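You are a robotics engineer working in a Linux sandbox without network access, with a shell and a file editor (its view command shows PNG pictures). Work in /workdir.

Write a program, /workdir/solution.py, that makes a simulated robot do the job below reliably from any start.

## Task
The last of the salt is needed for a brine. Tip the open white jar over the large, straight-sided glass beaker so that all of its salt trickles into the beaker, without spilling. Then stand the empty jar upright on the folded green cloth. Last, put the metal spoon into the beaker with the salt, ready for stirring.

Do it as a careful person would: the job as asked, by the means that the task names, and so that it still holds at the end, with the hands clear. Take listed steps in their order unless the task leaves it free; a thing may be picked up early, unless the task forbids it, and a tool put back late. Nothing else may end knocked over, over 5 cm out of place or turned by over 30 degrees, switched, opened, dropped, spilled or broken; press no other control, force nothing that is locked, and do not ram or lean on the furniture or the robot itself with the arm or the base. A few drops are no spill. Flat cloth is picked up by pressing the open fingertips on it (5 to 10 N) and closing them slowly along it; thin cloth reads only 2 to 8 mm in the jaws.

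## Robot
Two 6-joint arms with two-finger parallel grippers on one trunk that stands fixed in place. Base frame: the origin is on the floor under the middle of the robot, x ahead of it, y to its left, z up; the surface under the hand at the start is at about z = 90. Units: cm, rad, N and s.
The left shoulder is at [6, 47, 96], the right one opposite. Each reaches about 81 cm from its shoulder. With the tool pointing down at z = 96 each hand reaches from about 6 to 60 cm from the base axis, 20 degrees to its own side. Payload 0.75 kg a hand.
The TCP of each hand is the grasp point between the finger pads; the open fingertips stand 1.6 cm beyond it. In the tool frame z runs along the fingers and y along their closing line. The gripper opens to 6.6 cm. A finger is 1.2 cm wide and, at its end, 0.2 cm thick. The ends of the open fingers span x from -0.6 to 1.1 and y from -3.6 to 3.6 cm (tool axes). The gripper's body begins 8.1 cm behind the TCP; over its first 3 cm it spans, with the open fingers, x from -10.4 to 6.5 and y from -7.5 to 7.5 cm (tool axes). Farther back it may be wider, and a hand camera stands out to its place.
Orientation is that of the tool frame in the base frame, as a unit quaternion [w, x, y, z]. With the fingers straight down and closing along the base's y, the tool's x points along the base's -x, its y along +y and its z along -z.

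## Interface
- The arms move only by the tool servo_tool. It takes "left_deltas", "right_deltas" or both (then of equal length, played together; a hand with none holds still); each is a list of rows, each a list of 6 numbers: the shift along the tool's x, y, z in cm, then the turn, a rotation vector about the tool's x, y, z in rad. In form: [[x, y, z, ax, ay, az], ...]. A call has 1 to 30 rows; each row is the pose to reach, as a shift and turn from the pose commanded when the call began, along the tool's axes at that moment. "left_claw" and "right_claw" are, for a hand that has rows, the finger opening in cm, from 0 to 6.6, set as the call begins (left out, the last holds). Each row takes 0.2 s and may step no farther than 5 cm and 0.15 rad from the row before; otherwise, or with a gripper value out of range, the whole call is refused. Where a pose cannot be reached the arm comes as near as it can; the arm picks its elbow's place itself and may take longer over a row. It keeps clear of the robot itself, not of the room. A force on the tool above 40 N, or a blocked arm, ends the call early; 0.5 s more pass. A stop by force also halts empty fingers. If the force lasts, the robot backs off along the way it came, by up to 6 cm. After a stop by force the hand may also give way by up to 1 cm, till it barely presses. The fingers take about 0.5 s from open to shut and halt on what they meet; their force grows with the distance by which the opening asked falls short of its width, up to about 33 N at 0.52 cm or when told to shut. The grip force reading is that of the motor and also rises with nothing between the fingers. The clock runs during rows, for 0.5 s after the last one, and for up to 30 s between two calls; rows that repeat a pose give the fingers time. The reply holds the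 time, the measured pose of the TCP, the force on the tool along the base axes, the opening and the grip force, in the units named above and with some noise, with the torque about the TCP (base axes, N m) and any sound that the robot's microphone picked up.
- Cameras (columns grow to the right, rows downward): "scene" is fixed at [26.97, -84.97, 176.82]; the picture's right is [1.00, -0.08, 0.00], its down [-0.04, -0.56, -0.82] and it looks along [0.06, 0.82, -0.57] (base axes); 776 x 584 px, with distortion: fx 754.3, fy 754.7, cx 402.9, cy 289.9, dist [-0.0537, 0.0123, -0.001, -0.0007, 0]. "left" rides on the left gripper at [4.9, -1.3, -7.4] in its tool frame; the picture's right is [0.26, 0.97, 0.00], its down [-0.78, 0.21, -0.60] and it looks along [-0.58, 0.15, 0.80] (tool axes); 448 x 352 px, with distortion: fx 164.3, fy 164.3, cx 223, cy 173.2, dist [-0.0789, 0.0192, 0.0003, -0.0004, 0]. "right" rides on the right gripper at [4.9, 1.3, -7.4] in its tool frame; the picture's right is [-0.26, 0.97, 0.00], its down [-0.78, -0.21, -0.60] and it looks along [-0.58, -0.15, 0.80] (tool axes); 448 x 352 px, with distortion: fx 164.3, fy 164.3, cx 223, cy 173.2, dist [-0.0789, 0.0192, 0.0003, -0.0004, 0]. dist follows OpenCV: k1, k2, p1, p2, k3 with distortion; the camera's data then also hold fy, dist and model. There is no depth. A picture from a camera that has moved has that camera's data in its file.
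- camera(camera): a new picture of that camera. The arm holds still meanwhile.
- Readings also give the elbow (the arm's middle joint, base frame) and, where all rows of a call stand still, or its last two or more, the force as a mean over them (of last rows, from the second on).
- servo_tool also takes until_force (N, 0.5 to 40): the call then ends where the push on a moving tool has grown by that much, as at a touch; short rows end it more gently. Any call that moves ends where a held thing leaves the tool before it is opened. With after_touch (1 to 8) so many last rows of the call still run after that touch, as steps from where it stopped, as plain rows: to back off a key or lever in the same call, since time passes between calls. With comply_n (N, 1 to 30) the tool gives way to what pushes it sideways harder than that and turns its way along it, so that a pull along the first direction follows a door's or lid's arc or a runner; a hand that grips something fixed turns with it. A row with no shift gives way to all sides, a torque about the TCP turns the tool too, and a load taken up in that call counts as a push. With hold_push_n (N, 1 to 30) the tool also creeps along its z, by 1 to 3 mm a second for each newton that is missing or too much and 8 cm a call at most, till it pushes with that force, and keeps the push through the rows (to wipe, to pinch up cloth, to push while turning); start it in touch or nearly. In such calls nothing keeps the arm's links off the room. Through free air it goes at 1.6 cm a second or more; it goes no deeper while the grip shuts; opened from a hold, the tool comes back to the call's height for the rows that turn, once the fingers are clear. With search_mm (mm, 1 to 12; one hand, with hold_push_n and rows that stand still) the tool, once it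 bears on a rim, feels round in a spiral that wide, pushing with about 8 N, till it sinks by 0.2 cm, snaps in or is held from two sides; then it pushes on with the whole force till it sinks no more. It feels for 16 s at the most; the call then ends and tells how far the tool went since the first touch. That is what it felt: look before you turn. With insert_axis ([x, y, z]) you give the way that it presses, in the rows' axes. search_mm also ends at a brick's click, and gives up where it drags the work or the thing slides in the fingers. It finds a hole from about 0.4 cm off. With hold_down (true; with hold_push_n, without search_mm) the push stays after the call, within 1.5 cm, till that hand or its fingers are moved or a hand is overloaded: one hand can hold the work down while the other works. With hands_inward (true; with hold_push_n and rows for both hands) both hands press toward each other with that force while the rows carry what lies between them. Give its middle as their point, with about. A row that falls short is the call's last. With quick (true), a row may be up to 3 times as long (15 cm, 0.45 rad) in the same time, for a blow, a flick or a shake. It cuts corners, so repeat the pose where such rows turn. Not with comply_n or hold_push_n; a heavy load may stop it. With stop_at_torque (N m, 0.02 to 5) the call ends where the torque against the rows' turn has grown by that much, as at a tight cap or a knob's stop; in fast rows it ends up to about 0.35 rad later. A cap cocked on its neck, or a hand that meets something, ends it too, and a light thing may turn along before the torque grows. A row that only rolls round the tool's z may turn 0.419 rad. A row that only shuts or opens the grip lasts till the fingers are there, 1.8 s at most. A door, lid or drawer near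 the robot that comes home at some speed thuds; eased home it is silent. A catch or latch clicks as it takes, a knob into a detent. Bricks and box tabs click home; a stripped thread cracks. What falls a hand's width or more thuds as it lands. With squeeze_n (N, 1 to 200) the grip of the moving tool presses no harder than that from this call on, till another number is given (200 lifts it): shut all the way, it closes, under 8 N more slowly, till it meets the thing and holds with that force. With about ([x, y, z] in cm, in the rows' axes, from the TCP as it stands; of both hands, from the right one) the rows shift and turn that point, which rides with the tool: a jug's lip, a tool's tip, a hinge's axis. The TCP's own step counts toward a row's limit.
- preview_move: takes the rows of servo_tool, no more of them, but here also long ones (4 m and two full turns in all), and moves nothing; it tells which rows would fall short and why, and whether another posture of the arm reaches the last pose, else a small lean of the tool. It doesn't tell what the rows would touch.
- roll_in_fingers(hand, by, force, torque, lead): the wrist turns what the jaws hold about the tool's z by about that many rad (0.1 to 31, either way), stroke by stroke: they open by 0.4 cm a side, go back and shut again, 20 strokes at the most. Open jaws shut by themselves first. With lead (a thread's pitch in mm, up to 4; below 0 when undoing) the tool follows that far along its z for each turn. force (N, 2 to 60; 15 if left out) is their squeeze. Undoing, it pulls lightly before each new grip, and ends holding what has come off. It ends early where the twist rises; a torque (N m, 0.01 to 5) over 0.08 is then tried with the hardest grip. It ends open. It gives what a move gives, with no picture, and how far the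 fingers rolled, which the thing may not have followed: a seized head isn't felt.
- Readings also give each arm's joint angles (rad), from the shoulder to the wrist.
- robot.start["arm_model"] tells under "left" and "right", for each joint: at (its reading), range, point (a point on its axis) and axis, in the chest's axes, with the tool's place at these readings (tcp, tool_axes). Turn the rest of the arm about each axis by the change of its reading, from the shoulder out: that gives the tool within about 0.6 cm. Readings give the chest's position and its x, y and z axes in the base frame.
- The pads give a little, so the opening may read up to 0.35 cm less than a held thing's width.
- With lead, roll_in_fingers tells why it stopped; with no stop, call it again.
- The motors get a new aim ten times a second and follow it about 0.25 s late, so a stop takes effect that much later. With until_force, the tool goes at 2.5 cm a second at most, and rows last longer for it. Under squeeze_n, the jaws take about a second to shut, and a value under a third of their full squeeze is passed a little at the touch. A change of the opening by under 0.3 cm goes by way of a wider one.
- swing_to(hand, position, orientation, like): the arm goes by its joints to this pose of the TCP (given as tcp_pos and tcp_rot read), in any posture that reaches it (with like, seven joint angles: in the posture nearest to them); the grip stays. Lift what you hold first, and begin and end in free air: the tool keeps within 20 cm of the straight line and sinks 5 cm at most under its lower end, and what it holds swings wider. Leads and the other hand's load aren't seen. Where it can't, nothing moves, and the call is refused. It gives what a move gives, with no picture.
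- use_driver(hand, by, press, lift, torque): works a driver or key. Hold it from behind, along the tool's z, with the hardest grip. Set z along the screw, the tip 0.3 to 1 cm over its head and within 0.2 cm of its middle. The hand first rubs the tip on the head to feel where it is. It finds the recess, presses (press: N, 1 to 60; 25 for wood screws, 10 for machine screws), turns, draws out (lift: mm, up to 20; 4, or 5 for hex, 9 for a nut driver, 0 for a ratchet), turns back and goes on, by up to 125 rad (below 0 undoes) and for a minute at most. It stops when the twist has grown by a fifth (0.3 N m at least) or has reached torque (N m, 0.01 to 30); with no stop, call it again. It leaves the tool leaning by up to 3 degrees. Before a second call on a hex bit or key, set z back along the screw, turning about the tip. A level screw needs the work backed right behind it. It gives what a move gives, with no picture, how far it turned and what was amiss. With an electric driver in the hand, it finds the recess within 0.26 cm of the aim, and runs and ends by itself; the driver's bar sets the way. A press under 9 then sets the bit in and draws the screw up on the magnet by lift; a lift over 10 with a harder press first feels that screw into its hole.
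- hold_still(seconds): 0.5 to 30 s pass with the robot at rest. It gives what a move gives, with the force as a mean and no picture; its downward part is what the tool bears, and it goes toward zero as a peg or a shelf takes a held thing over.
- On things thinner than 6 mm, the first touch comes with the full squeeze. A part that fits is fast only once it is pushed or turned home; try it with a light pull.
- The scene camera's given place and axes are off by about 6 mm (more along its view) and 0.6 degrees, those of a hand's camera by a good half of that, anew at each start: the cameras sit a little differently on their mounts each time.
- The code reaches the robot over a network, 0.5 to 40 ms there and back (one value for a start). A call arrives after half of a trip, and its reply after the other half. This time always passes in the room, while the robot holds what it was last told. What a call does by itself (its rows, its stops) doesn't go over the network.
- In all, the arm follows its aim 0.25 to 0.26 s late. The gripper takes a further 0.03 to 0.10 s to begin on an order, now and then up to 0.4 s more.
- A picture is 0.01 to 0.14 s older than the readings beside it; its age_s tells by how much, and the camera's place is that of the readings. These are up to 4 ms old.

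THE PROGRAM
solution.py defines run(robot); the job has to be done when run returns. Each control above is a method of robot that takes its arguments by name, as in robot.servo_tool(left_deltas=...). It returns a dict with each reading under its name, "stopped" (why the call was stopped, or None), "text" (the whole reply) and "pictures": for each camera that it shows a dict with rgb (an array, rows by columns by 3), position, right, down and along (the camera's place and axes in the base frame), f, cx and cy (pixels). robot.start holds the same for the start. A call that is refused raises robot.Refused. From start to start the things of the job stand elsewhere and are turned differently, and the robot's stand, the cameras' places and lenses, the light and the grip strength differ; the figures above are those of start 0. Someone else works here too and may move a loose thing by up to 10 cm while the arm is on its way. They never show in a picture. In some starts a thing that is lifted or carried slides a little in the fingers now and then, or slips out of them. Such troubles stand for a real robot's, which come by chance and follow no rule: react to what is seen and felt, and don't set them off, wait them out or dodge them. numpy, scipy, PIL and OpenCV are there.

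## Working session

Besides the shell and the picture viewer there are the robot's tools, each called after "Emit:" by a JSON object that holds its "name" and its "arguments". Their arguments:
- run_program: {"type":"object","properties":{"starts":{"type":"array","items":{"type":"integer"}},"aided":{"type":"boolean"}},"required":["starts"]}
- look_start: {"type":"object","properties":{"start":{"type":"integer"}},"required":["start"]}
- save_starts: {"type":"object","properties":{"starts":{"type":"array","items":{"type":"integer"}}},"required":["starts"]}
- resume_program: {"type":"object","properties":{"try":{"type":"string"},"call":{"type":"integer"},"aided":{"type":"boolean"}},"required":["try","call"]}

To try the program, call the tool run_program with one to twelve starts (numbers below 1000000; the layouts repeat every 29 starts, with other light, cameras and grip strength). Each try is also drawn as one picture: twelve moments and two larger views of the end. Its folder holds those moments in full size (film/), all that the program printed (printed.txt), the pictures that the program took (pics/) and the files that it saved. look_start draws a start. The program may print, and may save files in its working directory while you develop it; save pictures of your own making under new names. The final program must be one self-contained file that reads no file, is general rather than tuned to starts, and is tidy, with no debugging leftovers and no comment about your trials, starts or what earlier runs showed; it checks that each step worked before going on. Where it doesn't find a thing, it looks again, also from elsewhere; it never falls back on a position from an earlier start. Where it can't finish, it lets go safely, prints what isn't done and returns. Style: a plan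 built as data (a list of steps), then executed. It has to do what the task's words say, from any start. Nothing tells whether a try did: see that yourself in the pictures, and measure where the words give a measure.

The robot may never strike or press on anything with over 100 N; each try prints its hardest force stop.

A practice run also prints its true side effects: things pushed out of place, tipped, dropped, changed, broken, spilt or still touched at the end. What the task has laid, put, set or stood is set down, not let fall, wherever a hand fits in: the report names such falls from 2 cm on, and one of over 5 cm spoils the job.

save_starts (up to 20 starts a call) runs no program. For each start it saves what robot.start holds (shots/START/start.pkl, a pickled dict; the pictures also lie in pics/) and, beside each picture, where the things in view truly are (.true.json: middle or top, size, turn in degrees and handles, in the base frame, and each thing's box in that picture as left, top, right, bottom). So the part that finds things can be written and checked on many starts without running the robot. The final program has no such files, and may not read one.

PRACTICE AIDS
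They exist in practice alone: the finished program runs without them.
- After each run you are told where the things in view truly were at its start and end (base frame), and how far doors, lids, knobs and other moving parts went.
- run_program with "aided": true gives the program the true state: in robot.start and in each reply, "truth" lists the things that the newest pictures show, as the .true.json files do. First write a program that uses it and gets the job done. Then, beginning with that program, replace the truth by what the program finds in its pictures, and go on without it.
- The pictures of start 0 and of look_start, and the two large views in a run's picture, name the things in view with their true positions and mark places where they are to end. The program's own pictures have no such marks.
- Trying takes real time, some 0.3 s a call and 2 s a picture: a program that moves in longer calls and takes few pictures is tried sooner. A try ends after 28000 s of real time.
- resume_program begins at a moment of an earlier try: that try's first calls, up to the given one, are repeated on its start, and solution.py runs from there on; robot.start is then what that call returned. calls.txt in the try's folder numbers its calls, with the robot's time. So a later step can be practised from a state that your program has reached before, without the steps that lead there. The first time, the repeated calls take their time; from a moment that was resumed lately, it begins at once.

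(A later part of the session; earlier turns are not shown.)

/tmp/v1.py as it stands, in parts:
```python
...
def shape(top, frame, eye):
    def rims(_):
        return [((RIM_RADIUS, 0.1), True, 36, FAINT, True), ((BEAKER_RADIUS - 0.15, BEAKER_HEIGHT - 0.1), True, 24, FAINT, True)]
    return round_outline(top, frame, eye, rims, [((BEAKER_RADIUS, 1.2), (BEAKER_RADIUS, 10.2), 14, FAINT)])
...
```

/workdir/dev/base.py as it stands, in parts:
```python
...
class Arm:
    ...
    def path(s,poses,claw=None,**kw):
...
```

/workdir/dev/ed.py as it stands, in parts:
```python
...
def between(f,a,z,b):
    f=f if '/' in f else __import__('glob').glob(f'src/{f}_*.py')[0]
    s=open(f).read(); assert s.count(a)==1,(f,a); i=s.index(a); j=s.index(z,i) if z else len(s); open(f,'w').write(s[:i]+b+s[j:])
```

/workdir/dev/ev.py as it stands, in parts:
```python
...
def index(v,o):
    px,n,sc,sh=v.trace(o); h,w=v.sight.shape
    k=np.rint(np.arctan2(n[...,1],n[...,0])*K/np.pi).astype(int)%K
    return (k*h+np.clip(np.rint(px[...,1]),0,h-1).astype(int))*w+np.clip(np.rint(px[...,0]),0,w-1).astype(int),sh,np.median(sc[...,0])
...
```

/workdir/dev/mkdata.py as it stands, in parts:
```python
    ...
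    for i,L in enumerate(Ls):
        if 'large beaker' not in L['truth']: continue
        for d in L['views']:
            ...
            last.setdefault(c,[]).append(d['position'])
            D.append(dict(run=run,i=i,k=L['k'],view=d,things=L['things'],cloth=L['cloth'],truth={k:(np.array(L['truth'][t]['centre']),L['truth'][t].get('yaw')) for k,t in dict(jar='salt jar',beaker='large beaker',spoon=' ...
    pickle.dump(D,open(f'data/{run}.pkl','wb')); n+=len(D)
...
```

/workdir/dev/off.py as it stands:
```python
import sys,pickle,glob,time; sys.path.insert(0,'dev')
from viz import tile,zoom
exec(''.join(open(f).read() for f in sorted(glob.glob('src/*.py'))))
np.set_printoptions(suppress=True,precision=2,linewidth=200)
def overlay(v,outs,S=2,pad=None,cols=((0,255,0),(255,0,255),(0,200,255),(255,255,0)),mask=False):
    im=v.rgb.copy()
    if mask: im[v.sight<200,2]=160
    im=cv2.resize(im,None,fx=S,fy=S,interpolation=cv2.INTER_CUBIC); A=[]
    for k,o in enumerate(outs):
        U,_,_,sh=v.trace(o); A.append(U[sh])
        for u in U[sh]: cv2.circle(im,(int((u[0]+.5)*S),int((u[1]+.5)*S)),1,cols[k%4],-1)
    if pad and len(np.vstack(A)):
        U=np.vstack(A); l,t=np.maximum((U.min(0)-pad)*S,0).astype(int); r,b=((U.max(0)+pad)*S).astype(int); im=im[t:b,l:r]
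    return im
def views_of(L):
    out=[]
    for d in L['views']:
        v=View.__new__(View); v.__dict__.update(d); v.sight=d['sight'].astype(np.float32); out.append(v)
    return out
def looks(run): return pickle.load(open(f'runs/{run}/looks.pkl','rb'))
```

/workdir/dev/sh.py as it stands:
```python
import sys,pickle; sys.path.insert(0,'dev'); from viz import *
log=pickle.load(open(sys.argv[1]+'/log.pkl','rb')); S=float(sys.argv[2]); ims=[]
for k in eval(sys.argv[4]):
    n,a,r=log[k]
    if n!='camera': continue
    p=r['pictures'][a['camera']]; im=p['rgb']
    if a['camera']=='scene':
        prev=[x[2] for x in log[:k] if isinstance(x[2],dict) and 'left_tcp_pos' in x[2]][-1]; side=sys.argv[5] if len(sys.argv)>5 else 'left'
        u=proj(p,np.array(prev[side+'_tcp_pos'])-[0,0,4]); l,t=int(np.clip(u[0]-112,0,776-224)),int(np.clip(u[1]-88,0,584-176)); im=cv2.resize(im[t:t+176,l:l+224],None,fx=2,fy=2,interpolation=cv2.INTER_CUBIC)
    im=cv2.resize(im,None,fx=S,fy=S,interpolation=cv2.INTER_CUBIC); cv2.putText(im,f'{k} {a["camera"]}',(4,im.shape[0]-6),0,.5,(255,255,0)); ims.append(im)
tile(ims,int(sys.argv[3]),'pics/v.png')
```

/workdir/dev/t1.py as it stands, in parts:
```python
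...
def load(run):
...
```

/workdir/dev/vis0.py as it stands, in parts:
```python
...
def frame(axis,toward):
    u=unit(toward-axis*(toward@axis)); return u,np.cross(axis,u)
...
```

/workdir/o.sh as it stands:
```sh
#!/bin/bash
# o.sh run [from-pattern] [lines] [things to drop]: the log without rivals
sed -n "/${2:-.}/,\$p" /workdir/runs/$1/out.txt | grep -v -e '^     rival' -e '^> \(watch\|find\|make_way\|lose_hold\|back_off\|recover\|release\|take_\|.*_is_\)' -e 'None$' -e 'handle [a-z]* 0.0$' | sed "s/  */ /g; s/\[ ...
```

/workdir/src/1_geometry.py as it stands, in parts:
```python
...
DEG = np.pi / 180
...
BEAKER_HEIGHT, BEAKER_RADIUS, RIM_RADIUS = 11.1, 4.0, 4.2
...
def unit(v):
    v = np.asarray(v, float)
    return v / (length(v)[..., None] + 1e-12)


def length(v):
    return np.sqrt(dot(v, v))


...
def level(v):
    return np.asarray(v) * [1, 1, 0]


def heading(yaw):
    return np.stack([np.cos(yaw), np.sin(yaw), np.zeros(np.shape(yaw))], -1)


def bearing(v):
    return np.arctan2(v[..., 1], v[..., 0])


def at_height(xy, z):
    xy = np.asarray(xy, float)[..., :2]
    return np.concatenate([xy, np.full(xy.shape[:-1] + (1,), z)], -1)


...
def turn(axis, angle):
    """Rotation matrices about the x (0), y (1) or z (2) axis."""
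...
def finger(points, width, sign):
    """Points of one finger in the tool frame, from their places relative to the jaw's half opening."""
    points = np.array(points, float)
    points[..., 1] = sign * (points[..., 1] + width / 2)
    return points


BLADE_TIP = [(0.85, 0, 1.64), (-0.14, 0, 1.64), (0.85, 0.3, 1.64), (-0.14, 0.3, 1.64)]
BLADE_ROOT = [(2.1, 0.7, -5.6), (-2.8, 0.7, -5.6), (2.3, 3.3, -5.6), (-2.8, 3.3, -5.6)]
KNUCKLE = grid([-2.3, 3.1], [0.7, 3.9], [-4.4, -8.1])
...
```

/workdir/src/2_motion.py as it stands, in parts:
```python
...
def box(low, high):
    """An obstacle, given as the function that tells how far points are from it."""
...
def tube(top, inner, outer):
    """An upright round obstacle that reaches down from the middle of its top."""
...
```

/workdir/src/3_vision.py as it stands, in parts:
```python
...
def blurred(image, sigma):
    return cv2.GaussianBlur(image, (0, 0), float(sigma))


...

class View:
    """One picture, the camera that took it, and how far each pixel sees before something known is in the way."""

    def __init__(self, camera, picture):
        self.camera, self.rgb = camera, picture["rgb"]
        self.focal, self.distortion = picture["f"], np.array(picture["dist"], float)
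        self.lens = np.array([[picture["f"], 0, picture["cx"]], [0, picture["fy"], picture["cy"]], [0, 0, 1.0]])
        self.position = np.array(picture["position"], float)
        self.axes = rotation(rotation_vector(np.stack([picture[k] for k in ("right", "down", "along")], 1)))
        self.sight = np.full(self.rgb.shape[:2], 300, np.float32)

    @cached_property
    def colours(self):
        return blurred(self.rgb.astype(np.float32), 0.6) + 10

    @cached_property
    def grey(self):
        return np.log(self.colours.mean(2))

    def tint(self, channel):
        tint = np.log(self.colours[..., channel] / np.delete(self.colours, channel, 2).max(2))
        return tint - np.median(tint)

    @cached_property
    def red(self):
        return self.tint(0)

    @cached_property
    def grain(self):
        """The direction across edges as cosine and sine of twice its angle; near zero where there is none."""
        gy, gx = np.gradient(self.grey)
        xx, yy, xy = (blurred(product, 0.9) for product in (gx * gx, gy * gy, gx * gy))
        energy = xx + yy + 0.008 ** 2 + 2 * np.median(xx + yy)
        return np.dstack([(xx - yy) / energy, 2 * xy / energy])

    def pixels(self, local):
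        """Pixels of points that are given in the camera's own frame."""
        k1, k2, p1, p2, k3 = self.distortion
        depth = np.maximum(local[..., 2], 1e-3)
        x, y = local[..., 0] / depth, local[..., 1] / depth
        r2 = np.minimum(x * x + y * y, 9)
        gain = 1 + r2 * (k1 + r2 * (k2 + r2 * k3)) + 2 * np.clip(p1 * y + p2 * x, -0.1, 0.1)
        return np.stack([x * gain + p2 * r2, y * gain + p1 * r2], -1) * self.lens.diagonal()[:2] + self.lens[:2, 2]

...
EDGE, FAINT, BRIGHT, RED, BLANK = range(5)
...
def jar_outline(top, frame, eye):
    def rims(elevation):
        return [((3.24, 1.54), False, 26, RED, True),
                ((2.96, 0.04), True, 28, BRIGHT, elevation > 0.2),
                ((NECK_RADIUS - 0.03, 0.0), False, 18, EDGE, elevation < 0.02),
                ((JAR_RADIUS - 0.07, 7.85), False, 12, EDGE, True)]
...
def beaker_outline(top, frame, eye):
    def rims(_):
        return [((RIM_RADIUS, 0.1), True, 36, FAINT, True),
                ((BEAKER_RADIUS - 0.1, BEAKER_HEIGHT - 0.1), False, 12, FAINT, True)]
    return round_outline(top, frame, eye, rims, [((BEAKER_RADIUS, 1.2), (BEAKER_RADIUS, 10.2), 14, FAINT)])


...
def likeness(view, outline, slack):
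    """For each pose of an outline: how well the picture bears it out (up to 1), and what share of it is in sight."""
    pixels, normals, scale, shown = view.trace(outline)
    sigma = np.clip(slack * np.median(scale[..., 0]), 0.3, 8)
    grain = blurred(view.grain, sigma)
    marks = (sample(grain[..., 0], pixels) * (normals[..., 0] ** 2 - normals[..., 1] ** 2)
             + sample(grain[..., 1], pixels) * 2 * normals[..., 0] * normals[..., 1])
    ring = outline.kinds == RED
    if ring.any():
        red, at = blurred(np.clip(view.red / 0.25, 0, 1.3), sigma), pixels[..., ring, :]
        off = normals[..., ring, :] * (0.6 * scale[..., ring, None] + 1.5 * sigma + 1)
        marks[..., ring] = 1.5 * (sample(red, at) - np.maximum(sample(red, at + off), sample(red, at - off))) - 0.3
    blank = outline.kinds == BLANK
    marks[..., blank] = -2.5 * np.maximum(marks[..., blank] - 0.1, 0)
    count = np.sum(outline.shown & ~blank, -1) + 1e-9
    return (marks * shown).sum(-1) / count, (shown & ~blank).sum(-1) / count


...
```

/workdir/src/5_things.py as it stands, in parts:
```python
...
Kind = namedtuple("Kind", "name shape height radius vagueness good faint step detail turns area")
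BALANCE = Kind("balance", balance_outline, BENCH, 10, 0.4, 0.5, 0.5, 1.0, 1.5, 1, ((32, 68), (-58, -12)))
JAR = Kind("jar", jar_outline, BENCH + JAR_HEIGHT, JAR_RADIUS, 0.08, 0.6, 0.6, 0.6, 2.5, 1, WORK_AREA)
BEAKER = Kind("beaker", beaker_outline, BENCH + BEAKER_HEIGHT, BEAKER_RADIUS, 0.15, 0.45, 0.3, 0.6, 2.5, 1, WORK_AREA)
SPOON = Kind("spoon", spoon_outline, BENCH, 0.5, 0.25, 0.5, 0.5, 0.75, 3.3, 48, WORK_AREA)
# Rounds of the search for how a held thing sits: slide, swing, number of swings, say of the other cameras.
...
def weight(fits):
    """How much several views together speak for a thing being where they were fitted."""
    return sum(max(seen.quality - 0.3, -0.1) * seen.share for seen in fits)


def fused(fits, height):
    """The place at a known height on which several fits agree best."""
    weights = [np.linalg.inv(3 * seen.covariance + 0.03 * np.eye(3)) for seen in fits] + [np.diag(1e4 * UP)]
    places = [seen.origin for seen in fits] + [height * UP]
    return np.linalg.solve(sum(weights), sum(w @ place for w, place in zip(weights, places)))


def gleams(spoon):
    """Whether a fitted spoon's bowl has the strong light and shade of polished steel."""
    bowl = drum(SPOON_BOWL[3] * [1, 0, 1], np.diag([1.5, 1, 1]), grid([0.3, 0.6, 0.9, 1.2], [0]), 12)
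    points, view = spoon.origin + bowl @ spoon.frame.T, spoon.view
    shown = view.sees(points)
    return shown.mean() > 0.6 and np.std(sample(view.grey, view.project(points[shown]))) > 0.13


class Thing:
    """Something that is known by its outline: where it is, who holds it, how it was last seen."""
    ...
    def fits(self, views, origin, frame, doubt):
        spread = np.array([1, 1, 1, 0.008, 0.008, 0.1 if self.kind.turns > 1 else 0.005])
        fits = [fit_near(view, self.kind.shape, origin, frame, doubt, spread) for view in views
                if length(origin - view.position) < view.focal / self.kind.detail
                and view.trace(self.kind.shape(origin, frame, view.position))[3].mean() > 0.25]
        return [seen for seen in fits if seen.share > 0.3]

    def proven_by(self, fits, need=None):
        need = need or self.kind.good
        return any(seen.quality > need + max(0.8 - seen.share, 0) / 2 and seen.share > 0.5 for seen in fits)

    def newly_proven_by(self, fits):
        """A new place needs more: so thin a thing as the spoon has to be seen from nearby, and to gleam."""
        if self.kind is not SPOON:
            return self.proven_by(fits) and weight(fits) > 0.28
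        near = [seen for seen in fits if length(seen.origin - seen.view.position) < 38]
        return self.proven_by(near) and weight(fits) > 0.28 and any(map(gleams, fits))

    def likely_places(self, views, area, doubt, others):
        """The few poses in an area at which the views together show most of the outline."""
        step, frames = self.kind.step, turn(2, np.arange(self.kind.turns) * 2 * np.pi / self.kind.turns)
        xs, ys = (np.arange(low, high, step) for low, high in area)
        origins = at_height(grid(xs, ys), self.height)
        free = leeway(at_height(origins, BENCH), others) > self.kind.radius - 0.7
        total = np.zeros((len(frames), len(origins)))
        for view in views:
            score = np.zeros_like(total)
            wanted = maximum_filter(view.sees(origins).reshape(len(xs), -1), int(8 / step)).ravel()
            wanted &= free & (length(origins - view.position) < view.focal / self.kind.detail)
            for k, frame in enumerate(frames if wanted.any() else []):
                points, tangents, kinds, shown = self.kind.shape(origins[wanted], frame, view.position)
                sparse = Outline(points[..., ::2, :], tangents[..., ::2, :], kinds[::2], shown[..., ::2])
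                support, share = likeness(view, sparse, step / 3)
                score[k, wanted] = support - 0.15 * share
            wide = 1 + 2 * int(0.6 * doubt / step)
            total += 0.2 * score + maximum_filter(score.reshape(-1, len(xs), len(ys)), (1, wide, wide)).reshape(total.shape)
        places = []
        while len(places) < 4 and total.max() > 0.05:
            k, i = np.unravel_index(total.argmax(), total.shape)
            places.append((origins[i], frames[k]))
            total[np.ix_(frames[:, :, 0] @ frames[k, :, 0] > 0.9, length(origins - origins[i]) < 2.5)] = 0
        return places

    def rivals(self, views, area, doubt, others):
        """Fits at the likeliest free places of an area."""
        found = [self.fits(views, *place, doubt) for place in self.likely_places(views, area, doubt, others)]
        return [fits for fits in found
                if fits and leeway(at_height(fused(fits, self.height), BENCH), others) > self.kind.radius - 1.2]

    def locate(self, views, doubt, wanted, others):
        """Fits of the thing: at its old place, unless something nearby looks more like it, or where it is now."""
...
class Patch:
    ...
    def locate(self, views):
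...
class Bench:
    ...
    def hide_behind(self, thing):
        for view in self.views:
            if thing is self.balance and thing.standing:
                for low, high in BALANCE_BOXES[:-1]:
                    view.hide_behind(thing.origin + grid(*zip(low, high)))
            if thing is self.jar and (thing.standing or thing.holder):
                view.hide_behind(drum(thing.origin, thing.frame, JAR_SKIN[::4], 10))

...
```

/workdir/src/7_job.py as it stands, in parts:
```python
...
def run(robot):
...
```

View /workdir/pics/v.png

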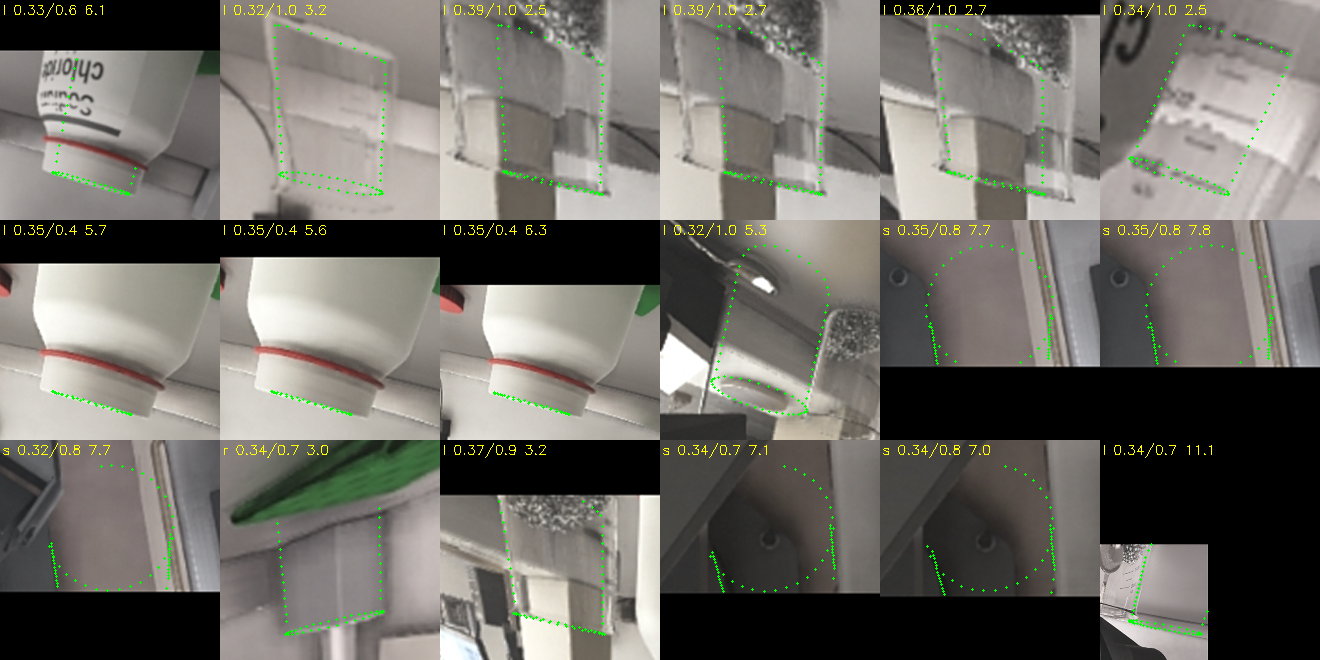

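```bash
cd /workdir && cp -r src /tmp/src_017 && cat > /tmp/e.py <<'E'
import sys; sys.path.insert(0,'dev'); from ed import *
sub('3','''class View:
''','''def line_filters(angle):
    """Two kernels, for a step and for a thin line, whose normal has this angle."""
    y, x = np.mgrid[-5:6, -5:6]
    off, along = (x * np.cos(angle) + y * np.sin(angle)) / 0.8, (y * np.cos(angle) - x * np.sin(angle)) / 2
    bell = np.exp(-(off ** 2 + along ** 2) / 2)
    kernels = off * bell, (off ** 2 - np.average(off ** 2, weights=bell)) * bell
    return [kernel / np.abs(kernel).sum() for kernel in kernels]


DIRECTIONS = 16
LINE_FILTERS = [line_filters(k * np.pi / DIRECTIONS) for k in range(DIRECTIONS)]


class View:
''')
sub('3','''300, np.float32)
''','''300, np.float32)
        self.softened = {}
''')
between('3','    @cached_property\n    def grain','    def pixels','''    @cached_property
    def lines(self):
        """How plainly each pixel lies on a sharp line, however faint, of each direction. Soft shading doesn't count."""
        detail = np.log(self.rgb.mean(2, dtype=np.float32) + 10)
        detail -= blurred(detail, 2)
        energy = np.array([sum(cv2.filter2D(detail, -1, kernel) ** 2 for kernel in pair) for pair in LINE_FILTERS])
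        mean = energy.mean(0)
        plain = 1 - 1 / (1 + (energy / (2 * mean + np.median(mean) + 1e-7)) ** 3)
        return 1.25 * (plain - plain.mean(0))

    def on_lines(self, pixels, normals, sigma):
        """How plainly these pixels lie within about sigma of lines with these normals (up to 1)."""
        sigma = 0.4 * 1.5 ** max(round(np.log(sigma / 0.4) / np.log(1.5)), 0)
        if sigma not in self.softened:
            self.softened[sigma] = np.array([blurred(layer, sigma) for layer in self.lines])
        direction = np.rint(bearing(normals) * DIRECTIONS / np.pi).astype(int) % DIRECTIONS
        at = np.clip(np.rint(pixels), 0, np.subtract(self.sight.shape[::-1], 1)).astype(int)
        return self.softened[sigma][direction, at[..., 1], at[..., 0]]

''')
between('3','    grain = blurred(view.grain, sigma)','    ring = outline.kinds == RED','    marks = view.on_lines(pixels, normals, sigma)\n')
sub('3','[((BEAKER_RADIUS, 1.2), (BEAKER_RADIUS, 10.2), 14, FAINT)]','[((BEAKER_RADIUS, 2), (BEAKER_RADIUS, 10.4), 14, FAINT)]')
E
python3 /tmp/e.py; sed -i "s#glob.glob('src/\*.py')#glob.glob(__import__('os').environ.get('SRC','src')+'/*.py')#" dev/off.py
cat > dev/ev2.py <<'E'
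# the real pipeline, view by view: quality at the true place against the best false place
exec(open('dev/off.py').read()); import multiprocessing as mp
name,every=sys.argv[1],int(sys.argv[2]); kind=globals()[name.upper()]
def job(f):
    cv2.setNumThreads(1); R=[]
    for n,d in enumerate(pickle.load(open(f,'rb'))):
        if (n+len(f))%every or name not in d['truth'] or d['things'][name][2]: continue
        c,yaw=d['truth'][name]; th=Thing(kind)
        if name=='spoon' and c[2]>91.3: continue
        if name=='jar': th.height=c[2]+4.15
        v=views_of(dict(views=[d['view']]))[0]; v.softened={}; top=at_height(c,th.height)
        if name in('jar','balance'):
            v.sight[:]=300
            if v.camera!='scene':
                tcp,axes=v.position-v.axes@np.array([[.26*(s:=1 if v.camera=='left' else -1),.97,0],[-.78,.21*s,-.6],[-.58,.15*s,.8]])@[4.9,-1.3*s,-7.4],v.axes@np.array([[.26*s,.97,0],[-.78,.21*s,-.6],[-.58,.15*s,.8]])
                for part, sign in itertools.product((BLADE_TIP + BLADE_ROOT, KNUCKLE), (1, -1)): v.hide_behind(tcp + finger(part, 6.6, sign) @ axes.T, 0)
            if d['i']>2: continue
        o=[tube(at_height(d['truth'][k][0],100),-99,4) for k in('jar','beaker')[:dict(jar=0,beaker=1,spoon=2,balance=0)[name]]]
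        b=d['things']['balance'][0]
        if name!='balance': o+=[box(level(b)+[-18,-10,0],b+[18,10,40]),box((0,-99,0),(b[0]-19.3,99,200))]
        if name=='spoon' and d['cloth'] is not None: o.append(tube(d['cloth'],-99,11))
        el=lambda s:unit(v.position-s.origin)[2]
        info=lambda s:(s.quality,s.share,el(s),v.focal/length(v.position-s.origin),length(level(fused([s],th.height)-top)),name=='spoon' and gleams(s),*s.origin,bearing(s.frame[:,0]))
        for s in th.fits([v],top,turn(2,yaw*DEG*(name=='spoon')),.8): R.append((1,f,n,v.camera[0],info(s)))
        for s, in th.rivals([v],kind.area,.8,o):
            if length(fused([s],th.height)-top)>(6 if name!='spoon' else 3): R.append((0,f,n,v.camera[0],info(s)))
    return R
with mp.Pool(2) as p: R=sum(p.map(job,sorted(glob.glob('data/*.pkl')),1),[])
pickle.dump(R,open(f'/tmp/R_{name}.pkl','wb'))
A=np.array([(r[0],*r[4]) for r in R],float)
for what,m in [('all',A[:,2]>.5),('good view',(A[:,2]>.65)&(A[:,3]>.2)&((A[:,3]<.88)|(name!='beaker')))]:
    t,f=A[m&(A[:,0]==1)],A[m&(A[:,0]==0)]
    print(name,what,len(t),len(f),'true',np.percentile(t[:,1],[0,2,10,25,50]),'err',np.percentile(t[:,5],[50,90]),'false',np.percentile(f[:,1],[50,90,99,100]))
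E
export OMP_NUM_THREADS=1 OPENBLAS_NUM_THREADS=1; for k in "beaker 2" "jar 1" "balance 1"; do SRC=/tmp/src_017 python3 dev/ev2.py $k;  python3 dev/ev2.py $k; done
```

```text
beaker all 275 1012 true [0.23 0.3  0.37 0.48 0.57] err [0.55 0.93] false [0.36 0.52 0.68 0.77]
beaker good view 200 515 true [0.25 0.3  0.35 0.49 0.57] err [0.53 0.93] false [0.32 0.44 0.55 0.56]
beaker all 277 627 true [0.27 0.4  0.48 0.52 0.6 ] err [0.53 0.95] false [0.27 0.41 0.6  0.68]
beaker good view 200 289 true [0.37 0.4  0.49 0.53 0.62] err [0.53 0.96] false [0.24 0.31 0.39 0.41]
jar all 258 232 true [0.06 0.44 0.77 0.9  0.99] err [0.49 0.88] false [0.24 0.34 0.51 0.53]
jar good view 222 194 true [0.06 0.42 0.76 0.89 0.98] err [0.49 0.88] false [0.24 0.29 0.35 0.35]
jar all 258 87 true [0.05 0.39 0.72 0.84 0.94] err [0.49 0.88] false [0.23 0.55 0.59 0.6 ]
jar good view 221 53 true [0.05 0.37 0.7  0.83 0.94] err [0.49 0.88] false [0.2  0.24 0.26 0.27]
balance all 132 226 true [0.27 0.37 0.44 0.54 0.63] err [0.56 1.03] false [0.42 0.6  0.74 0.74]
balance good view 93 173 true [0.34 0.37 0.45 0.56 0.62] err [0.55 1.02] false [0.38 0.56 0.62 0.64]
balance all 133 203 true [0.26 0.3  0.36 0.46 0.58] err [0.6  1.11] false [0.39 0.57 0.62 0.69]
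balance good view 93 160 true [0.26 0.31 0.4  0.5  0.58] err [0.59 1.07] false [0.37 0.54 0.61 0.62]
```

```bash
cd /workdir && export OMP_NUM_THREADS=1 OPENBLAS_NUM_THREADS=1; for k in "spoon 5"; do time SRC=/tmp/src_017 python3 dev/ev2.py $k;  time python3 dev/ev2.py $k; done 2>&1 | grep -v -e '^$' -e user -e sys
```

```text
spoon all 110 499 true [0.27 0.35 0.45 0.55 0.66] err [0.51 0.96] false [0.53 0.69 0.82 0.86]
spoon good view 101 401 true [0.27 0.35 0.45 0.55 0.67] err [0.51 1.  ] false [0.51 0.65 0.74 0.84]
real	2m13.854s
spoon all 111 441 true [0.24 0.31 0.42 0.5  0.56] err [0.57 1.02] false [0.4  0.57 0.7  0.77]
spoon good view 101 319 true [0.24 0.31 0.42 0.5  0.56] err [0.57 1.09] false [0.38 0.5  0.6  0.68]
real	1m59.038s
```

```bash
cd /workdir && ./o.sh 017_start41 'pick_up_spoon' 400 JB | grep -v -e '^ [lr] ' -e 'jaws [12]' -e '^> ' | cut -c1-130; python3 - <<'E'
import pickle
log=pickle.load(open('runs/017_start41/log.pkl','rb')); last=None
for i,(n,k,r) in enumerate(log):
    for t in (r.get('truth') or []) if isinstance(r,dict) else []:
        if t['name']=='sample spoon' and (t['centre'],t['yaw'])!=last: last=t['centre'],t['yaw']; print(i,*last,t['size'],end='; ')
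E
```

```text
 look #109 slr 0.5s | S24 [0.3 0. 0.] s0.69 r0.73 
 look #117 slr 0.6s | S24 [0.2 0.1 0.] s0.61 l0.62 r0.79 
 jaws 0 0.62 26.8
!! the right arm did not get there: stopped in row 9 (right hand): the held thing left the tool; the commanded pose is now the mea
 look #133 slr 2.3s | S30 [0.3 -0.1 0.] s0.76 l0.69 r0.72 
 look #140 slr 2.0s | S32 [0.1 0.3 0.] s0.60 l0.64 r0.61 
!! the spoon or the beaker is no longer where it was
 look #143 slr 2.1s | S32 [0. 0.4 0.] s0.62 l0.67 r0.53 
 look #149 slr 2.4s | S32 [0. 0.4 0.] s0.57 l0.65 r0.66 
 jaws 0 0.01 19.4
!! the jaws shut to 0.01 cm, which doesn't fit the spoon
 look #163 slr 0.6s | S32 [-0.2 0.3 0.] s0.49 l0.67 r0.52 
 look #170 slr 0.6s | S32 [-0.1 0.3 0.] s0.49 l0.65 r0.76 
 jaws 0 0.0 21.3
!! the jaws shut to 0.0 cm, which doesn't fit the spoon
 look #184 slr 0.6s | S32 [-0.3 0.4 0.] s0.48 l0.75 r0.78 
 look #190 slr 0.7s | S32 [-0.2 0.3 0.] s0.48 l0.70 r0.74 
 jaws 0 0.02 20.5
!! the jaws shut to 0.02 cm, which doesn't fit the spoon
 look #203 slr 0.6s | S32 [-0.3 0.2 0.] l0.64 r0.74 
 look #209 slr 2.2s | S32 [-0.2 0.2 0.] l0.59 r0.56 
 jaws 0 0.46 27.4
 look #221 slr 0.6s | S [0.5 -0. 0.1] held [0.28 0.13 0.91] [-0.64 -0.01 -0.77] w0.46 
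 look #226 slr 0.6s | S [0.4 -2.1 0.] held [2.39 0.02 0.13] [-0.4 -0.01 -0.91] w0.46 
 jaws 6.6 6.53 0.0
 look #238 slr 1.9s | S34 [0.3 0.1 0.] s0.67 l0.66 
 look #244 slr 1.8s | S34 [0.2 0. 0.] r0.60 
 jaws 0 0.66 27.1
 look #255 slr 0.6s | S [0.1 -0. -0.1] held [-2.81 -0.01 0.17] [0.97 0. 0.26] w0.66 
 look #259 slr 0.6s | S [0.1 0.2 0.2] held [-2.68 0.33 0.52] [0.95 0.19 0.24] w0.15 
!! the right arm can't follow that path
 look #262 slr 0.5s | S [0.1 0.2 0.2] held [-2.68 0.33 0.52] [0.95 0.19 0.24] w0.15 
 look #266 slr 0.5s | S [0.2 0.3 -0.1] held [-3.08 0.34 0.52] [0.95 0.19 0.25] w0.15 
 look #271 slr 0.5s | S [0.1 0.2 0.1] held [-2.88 0.35 0.52] [0.96 0.19 0.22] w0.13 
 jaws 6.6 6.52 0.0
 look #279 slr 0.6s | S [-1.3 2.8 -6.3] 
 leaning_handle h 0.6
cpu 67.079456587
0 [51.5, -5.5, 90.7] 85.0 [14.0, 2.9, 1.4]; 125 [51.5, -5.5, 90.7] 84.0 [14.0, 2.9, 1.4]; 126 [51.4, -5.9, 90.7] 85.0 [14.0, 2.9, 1.4]; 137 [53.6, -0.6, 90.7] 85.0 [14.0, 2.9, 1.4]; 157 [53.8, -0.7, 90.7] 86.0 [14.0, 2.9, 1.4]; 158 [54.1, -0.7, 90.7] 86.0 [14.0, 2.9, 1.4]; 178 [54.0, -0.8, 90.7] 86.0 [14.0, 2.9, 1.4]; 179 [54.4, -0.8, 90.7] 87.0 [14.0, 2.9, 1.4]; 197 [54.3, -0.8, 90.7] 90.0 [14.0, 2.9, 1.4]; 198 [54.5, -0.8, 90.7] 93.0 [14.0, 2.9, 1.4]; 215 [54.4, -0.8, 90.7] 93.0 [14.0, 2.9, 1.4]; 217 [54.3, -0.8, 90.7] 96.0 [14.0, 2.9, 1.4]; 218 [54.3, -0.8, 94.6] 96.0 [14.0, 2.9, 1.4]; 222 [54.4, -0.8, 94.7] 96.0 [14.0, 2.9, 1.4]; 223 [41.7, -5.4, 95.7] 89.0 [14.0, 2.9, 1.4]; 227 [41.6, -5.3, 92.2] 89.0 [14.0, 2.9, 1.4]; 228 [41.6, -5.3, 91.1] 89.0 [14.0, 2.9, 1.4]; 229 [41.5, -5.4, 90.8] 89.0 [14.0, 2.9, 1.4]; 230 [41.6, -5.3, 90.8] 89.0 [14.0, 2.9, 1.4]; 231 [41.7, -5.3, 90.8] 90.0 [14.0, 2.9, 1.4]; 232 [41.7, -5.3, 90.7] 90.0 [14.0, 2.9, 1.4]; 251 [41.8, -5.3, 90.7] 89.0 [14.0, 2.9, 1.4]; 252 [41.8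, -5.3, 94.6] 89.0 [14.0, 2.9, 1.4]; 255 [41.9, -5.3, 94.6] 89.0 [14.0, 2.9, 1.4]; 256 [61.5, -5.8, 110.5] 113.0 [14.0, 2.9, 1.4]; 260 [61.5, -5.8, 110.5] 112.0 [14.0, 2.9, 1.4]; 263 [61.5, -7.3, 110.1] 107.0 [14.0, 2.9, 1.4]; 267 [61.6, -7.5, 110.6] 110.0 [14.0, 2.9, 1.4]; 268 [61.3, -6.4, 100.3] 107.0 [14.0, 2.9, 1.4]; 272 [62.0, -7.1, 97.3] 108.0 [14.0, 2.9, 1.4]; 273 [62.5, -8.3, 97.0] 110.0 [14.0, 2.9, 1.4]; 
```

```bash
cd /workdir && Q=1 ./o.sh 017_start41 'look #149' 12 JB; grep -A9 'look #170' runs/017_start41/out.txt | tail -8 | cut -c1-60; grep -A9 'look #102' runs/017_start43/out.txt | tail -8 | cut -c1-60;  python3 dev/sh.py runs/017_start41 1.0 3 '[117,149,170,190,209,221]' right
```

```text
 look #149 slr 2.4s | S32 [0. 0.4 0.] s0.57 l0.65 r0.66 
 r 225.6 [52.5 -6.4 93.8] q [0.63 0.58 1.27 0.44 0.71 -1.18]
 r 227.5 [52.6 -6.3 92.7] q [0.63 0.6 1.29 0.46 0.68 -1.2]
 r 229.1 [52.6 -6.3 92.4] q [0.63 0.6 1.29 0.46 0.68 -1.2]
 r 230.6 [52.7 -6.4 92.3] q [0.63 0.6 1.29 0.47 0.67 -1.21]
 r 232.4 [52.7 -6.3 92.3] q [0.63 0.6 1.3 0.48 0.66 -1.22]
 jaws 1.6 1.59 0.0
 r 235.6 [52.6 -6.3 92.1] q [0.63 0.6 1.3 0.49 0.66 -1.22]
> grip right spoon 
 jaws 0 0.01 19.4
!! the jaws shut to 0.01 cm, which doesn't fit the spoon
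 jaws 2.8 2.72 0.1
   r 260.4 [52.9 -7.  93.3] err [-0.05  0.11  0.09] q [0.61 
   r 262.4 [53.  -7.  92.3] err [0.01 0.13 0.03] q [0.61 0.6
   r 263.9 [53.  -7.1 91.9] err [ 0.09 -0.01 -0.02] q [0.61 
   r 265.5 [53.  -7.1 91.9] err [0.08 0.03 0.3 ] q [0.61 0.6
   jaws 1.6 1.59 0.0
   r 268.5 [53.  -7.  91.7] err [0.07 0.07 0.32] q [0.61 0.6
> grip right spoon  
   jaws 0 0.0 21.3
   r 172.9 [33.9 -1.8 92.3] err [ 0.1  -0.01  0.07] q [ 0.98
   r 174.4 [33.8 -1.8 92.3] err [ 0.03 -0.02  0.31] q [ 0.98
   jaws 1.6 1.59 0.2
   r 177.2 [33.8 -1.8 91.8] err [ 0.03 -0.03 -0.01] q [ 0.98
> grip right spoon  
   jaws 0 0.0 22.2
!! the jaws shut to 0.0 cm, which doesn't fit the spoon
> recover
```

View /workdir/pics/v.png

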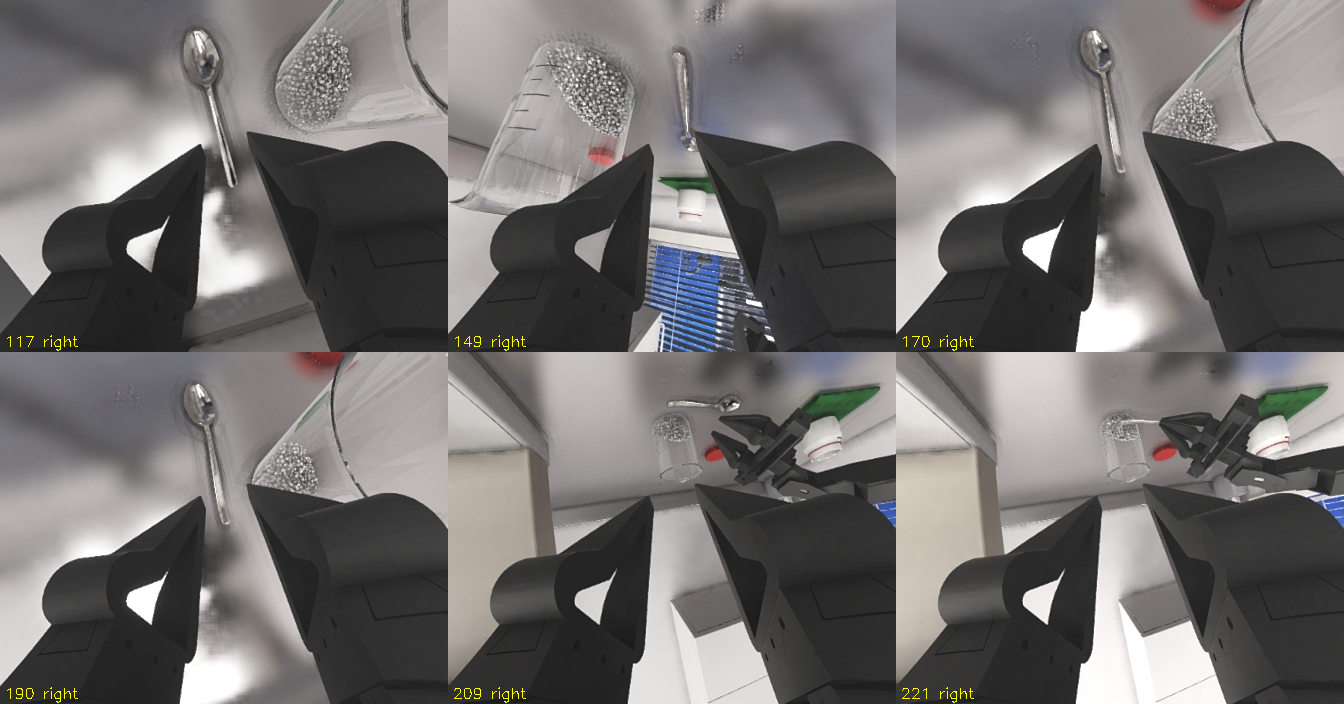

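```bash
cd /workdir && cat > /tmp/e.py <<'E'
import sys; sys.path.insert(0,'dev'); from ed import *
sub('3','''    def rims(_):
        return [((RIM_RADIUS, 0.1), True, 36, FAINT, True),
''','''    def rims(elevation):
        return [((RIM_RADIUS, 0.1), True, 36, FAINT, elevation > 0.15),
                ((RIM_RADIUS, 0.1), False, 12, FAINT, elevation <= 0.15),
''')
sub('5','10, 0.4, 0.5, 0.5, 1.0','10, 0.4, 0.45, 0.45, 1.0')
sub('5','0.08, 0.6, 0.6, 0.6','0.08, 0.55, 0.55, 0.6')
sub('5','0.15, 0.45, 0.3, 0.6','0.15, 0.45, 0.42, 0.6')
sub('5','0.25, 0.5, 0.5, 0.75','0.25, 0.43, 0.4, 0.75')
between('5','    def newly_proven_by','    def likely_places','''    def newly_proven_by(self, fits):
        """A new place needs more: a slanting view of the beaker; a near one of the spoon, in which it gleams."""
        telling = fits
        if self.kind is BEAKER:
            telling = [seen for seen in fits if 0.2 < unit(seen.view.position - seen.origin)[2] < 0.88]
        if self.kind is SPOON:
            telling = [seen for seen in fits if length(seen.origin - seen.view.position) < 38] * any(map(gleams, fits))
        return self.proven_by(telling) and weight(fits) > 0.28

''')
sub('5','max(seen.quality - 0.3, -0.1)','max(seen.quality - 0.27, -0.1)')
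E
python3 /tmp/e.py; cat > dev/ev3.py <<'E'
# Thing.locate on recorded looks: unknown place, right place, stale place
exec(open('dev/off.py').read()); import multiprocessing as mp; from collections import Counter
name,every=sys.argv[1],int(sys.argv[2]); kind=globals()[name.upper()]; N=dict(jar='salt jar',beaker='large beaker',spoon='sample spoon')
def job(run):
    cv2.setNumThreads(1); R=[]; rng=np.random.default_rng(1)
    for n,L in enumerate(looks(run)):
        if (n or name=='spoon') and (n+int(run[9:]))%every or len(L['views'])<2 or N[name] not in L['truth'] or L['things'][name][2]: continue
        T={k:np.array(L['truth'][t]['centre']) for k,t in N.items()}; yaw=L['truth'][N[name]]['yaw']*DEG*(name=='spoon')
        if name=='spoon' and T[name][2]>91.3: continue
        V=views_of(L); top=at_height(T[name],kind.height); b=L['things']['balance'][0]
        for v in V: v.softened={}
        o=[tube(at_height(T[k],100),-99,4) for k in('jar','beaker')[:list(N).index(name)] if not L['things'][k][2]]+[box(level(b)+[-18,-10,0],b+[18,10,40]),box((0,-99,0),(b[0]-19.3,99,200))]
        if name=='spoon' and L['cloth'] is not None: o.append(tube(L['cloth'],-99,11))
        for case,p in [('new',None),('known',top),('stale',top+rng.uniform(3,9)*heading(rng.uniform(0,7)))]:
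            th=Thing(kind)
            if p is not None: th.origin,th.frame,th.mark=p,turn(2,yaw),1
            F=th.locate(V,.8 if n>1 else 1.5,True,o); e=length(fused(F,kind.height)-top) if F else 0
            R.append((case,'none' if not F else 'ok' if e<1.5 and F[0].frame[:,0]@heading(yaw)>.95 else 'WRONG',f"{run[:3]}_{run[9:]}#{L['k']} e{e:.1f} "+' '.join(f'{s.view.camera[0]}{s.quality:.2f}/{s.share:.1f}' for s in F),n))
    return R
with mp.Pool(2,maxtasksperchild=1) as p: R=sum(p.map(job,[f[5:-4] for f in sorted(glob.glob('data/*.pkl'))],1),[])
print(sorted(Counter(r[:2] for r in R).items()),'first look',Counter(r[1] for r in R if r[0]=='new' and r[3]==0))
print(' | '.join(r[0]+' '+r[2] for r in [r for r in R if r[1]=='WRONG'][:14]))
E
export OMP_NUM_THREADS=1 OPENBLAS_NUM_THREADS=1; time SRC=/tmp/src_017 python3 dev/ev3.py beaker 4 | head -1; time python3 dev/ev3.py beaker 4
```

```text
[(('known', 'none'), 8), (('known', 'ok'), 239), (('new', 'WRONG'), 1), (('new', 'none'), 53), (('new', 'ok'), 193), (('stale', 'none'), 53), (('stale', 'ok'), 194)] first look Counter({'ok': 29, 'none': 5})
[(('known', 'none'), 10), (('known', 'ok'), 237), (('new', 'none'), 36), (('new', 'ok'), 211), (('stale', 'WRONG'), 1), (('stale', 'none'), 34), (('stale', 'ok'), 212)] first look Counter({'ok': 34})
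stale 014_34#95 e1.5 l0.49/1.0
real	1m33.037s
user	2m49.943s
sys	0m5.974s

real	2m0.042s
user	3m49.735s
sys	0m6.986s
```

```bash
cd /workdir && export OMP_NUM_THREADS=1 OPENBLAS_NUM_THREADS=1; (SRC=/tmp/src_017 python3 dev/ev3.py spoon 6; python3 dev/ev3.py spoon 6; python3 dev/ev3.py jar 5) > /tmp/sp.txt 2>&1; cat /tmp/sp.txt
```

```text
Still running in the background as job /tmp/bash_jobs.1000/9f67a2a0bf13 (pid 6609).
```

```bash
cd /workdir && grep -n -e speckle -e '^> pour' -e 'style' runs/017_start34/out.txt | tr '\n' ' '; grep -B1 'speckle left' runs/017_start34/out.txt | cut -c1-70; Q=1 ./o.sh 017_start34 '^> pour' 12 B | sed 's/| S.*//'; python3 - <<'E'
import pickle
log=pickle.load(open('runs/017_start52/log.pkl','rb'))
for i,(n,k,r) in enumerate(log):
    if isinstance(r,dict) and r.get('stopped'):
        print(i,n,{a:(b if 'deltas' not in a else len(b)) for a,b in k.items()},r['stopped'])
        for j in range(i-4,i+3):
            x=log[j][2]; print(j,[x.get('right_'+k) for k in('tcp_pos','ft_force','width','joint angles')])
E
```

```text
26:   style left inf None 27:   style right 1.5 [-1.    0.52  0.  ] 48:> pour 50:   style right 1.2 [-1.    0.52  0.  ] 63:   speckle scene None 64:   speckle left None 65:   speckle right None 69:   speckle scene None 70:   speckle left 8.85 174:   speckle left 6.35 176:   style left inf None 177:   style right 1.3 [-1.    0.52  0.  ] 230:> pour 232:   style right 1.5 [-1.    0.52  0.  ] 324:   speckle left 1.25    speckle scene None
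   speckle left None
--
   speckle scene None
   speckle left 8.85
--
 look #140 l 0.2s | J28 [ 0.6  0.1 -0.1] l1.06 | B22 [0.7 0.  0. ]  | 
   speckle left 6.35
--
 look #261 l 0.3s | J34 [ 0.7  0.1 -0.1] l1.04 | B22 [ 0.7 -0.   0. ] 
   speckle left 1.25
> pour
 style right 1.2 [-1. 0.52 0.]
 r 49.4 [58.8 -16. 111.5] q [0.64 0.27 1.49 -1.18 0.39 0.96]
> check_over_beaker jar 
 look #38 slr 0.9s | J [0.8 -0.1 -0.1] held [-0.09 0. 0.77] [-0.99 -0. -0.16] w5.96 
 r 53.8 [59.7 -14.3 107.8] q [0.69 0.43 1.23 -0.76 0.7 -0.32]
 look #42 slr 0.6s | J [0.8 -0. -0.1] held [-0.09 0. 0.74] [-0.99 -0. -0.16] w5.94 
 r 60.8 [59.5 -11.8 106.4] q [0.74 0.44 1.37 -1.28 0.55 -0.76]
 look #46 slr 1.1s | J [0.8 -0. -0.1] held [-0.09 0. 0.74] [-0.99 -0. -0.16] w5.94 
 r 69.9 [58.6 -11.1 105.2] q [0.73 0.5 1.62 -2.46 0.75 -0.41]
 r 80.7 [58.7 -15.9 111.8] q [0.65 0.27 1.48 -1.13 0.4 0.91]
 look #54 slr 0.7s | J [0.9 0. -0.1] held [-0.12 0. 0.81] [-0.99 -0. -0.16] w5.91 
116 servo_tool {'right_deltas': 4, 'right_claw': 2.8} stopped in row 1 (right hand): the force on the tool passed its limit at 40 N (the readings are from after the stop); the commanded pose is now the measured one
112 [[35.37, -13.48, 92.03], [3.4, 1.8, 6.1], 0.64, [0.834, 0.351, 0.0, 1.566, 0.042, 1.204, 1.311]]
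113 [[35.3, -13.41, 91.95], [4.3, 5.4, -1.2], 0.64, [0.834, 0.349, 0.0, 1.569, 0.045, 1.197, 1.309]]
114 [[35.34, -13.37, 91.73], [-1.0, 0.0, 9.9], 0.64, [0.836, 0.353, 0.0, 1.573, 0.044, 1.189, 1.312]]
115 [[35.35, -13.38, 91.72], [2.4, 4.6, 15.9], 0.64, [0.834, 0.351, 0.0, 1.578, 0.047, 1.182, 1.307]]
116 [[35.28, -13.57, 91.73], [1.5, 2.8, 2.9], 2.35, [0.833, 0.347, 0.0, 1.581, 0.045, 1.187, 1.3]]
117 [[35.27, -13.58, 91.73], [-7.0, -7.3, -5.1], 2.35, [0.833, 0.347, 0.0, 1.581, 0.047, 1.189, 1.3]]
118 [[35.37, -13.41, 95.15], [1.5, 3.8, -0.1], 2.35, [0.833, 0.316, 0.0, 1.51, 0.045, 1.288, 1.295]]
```

```bash
cd /workdir && python3 dev/sh.py runs/017_start34 1.0 3 '[140,261,52,44,45,46]' right; grep -n "look #\(4[0-9]\|5[0-9]\) " runs/017_start34/out.txt | wc -l; sed -n 47,53p runs/017_start34/calls.txt | cut -c1-100
```

```text
4
47 66.0 s servo_tool
48 69.9 s servo_tool
49 73.4 s hold_still
50 77.1 s servo_tool
51 80.7 s servo_tool
52 80.7 s camera
53 80.7 s camera
```

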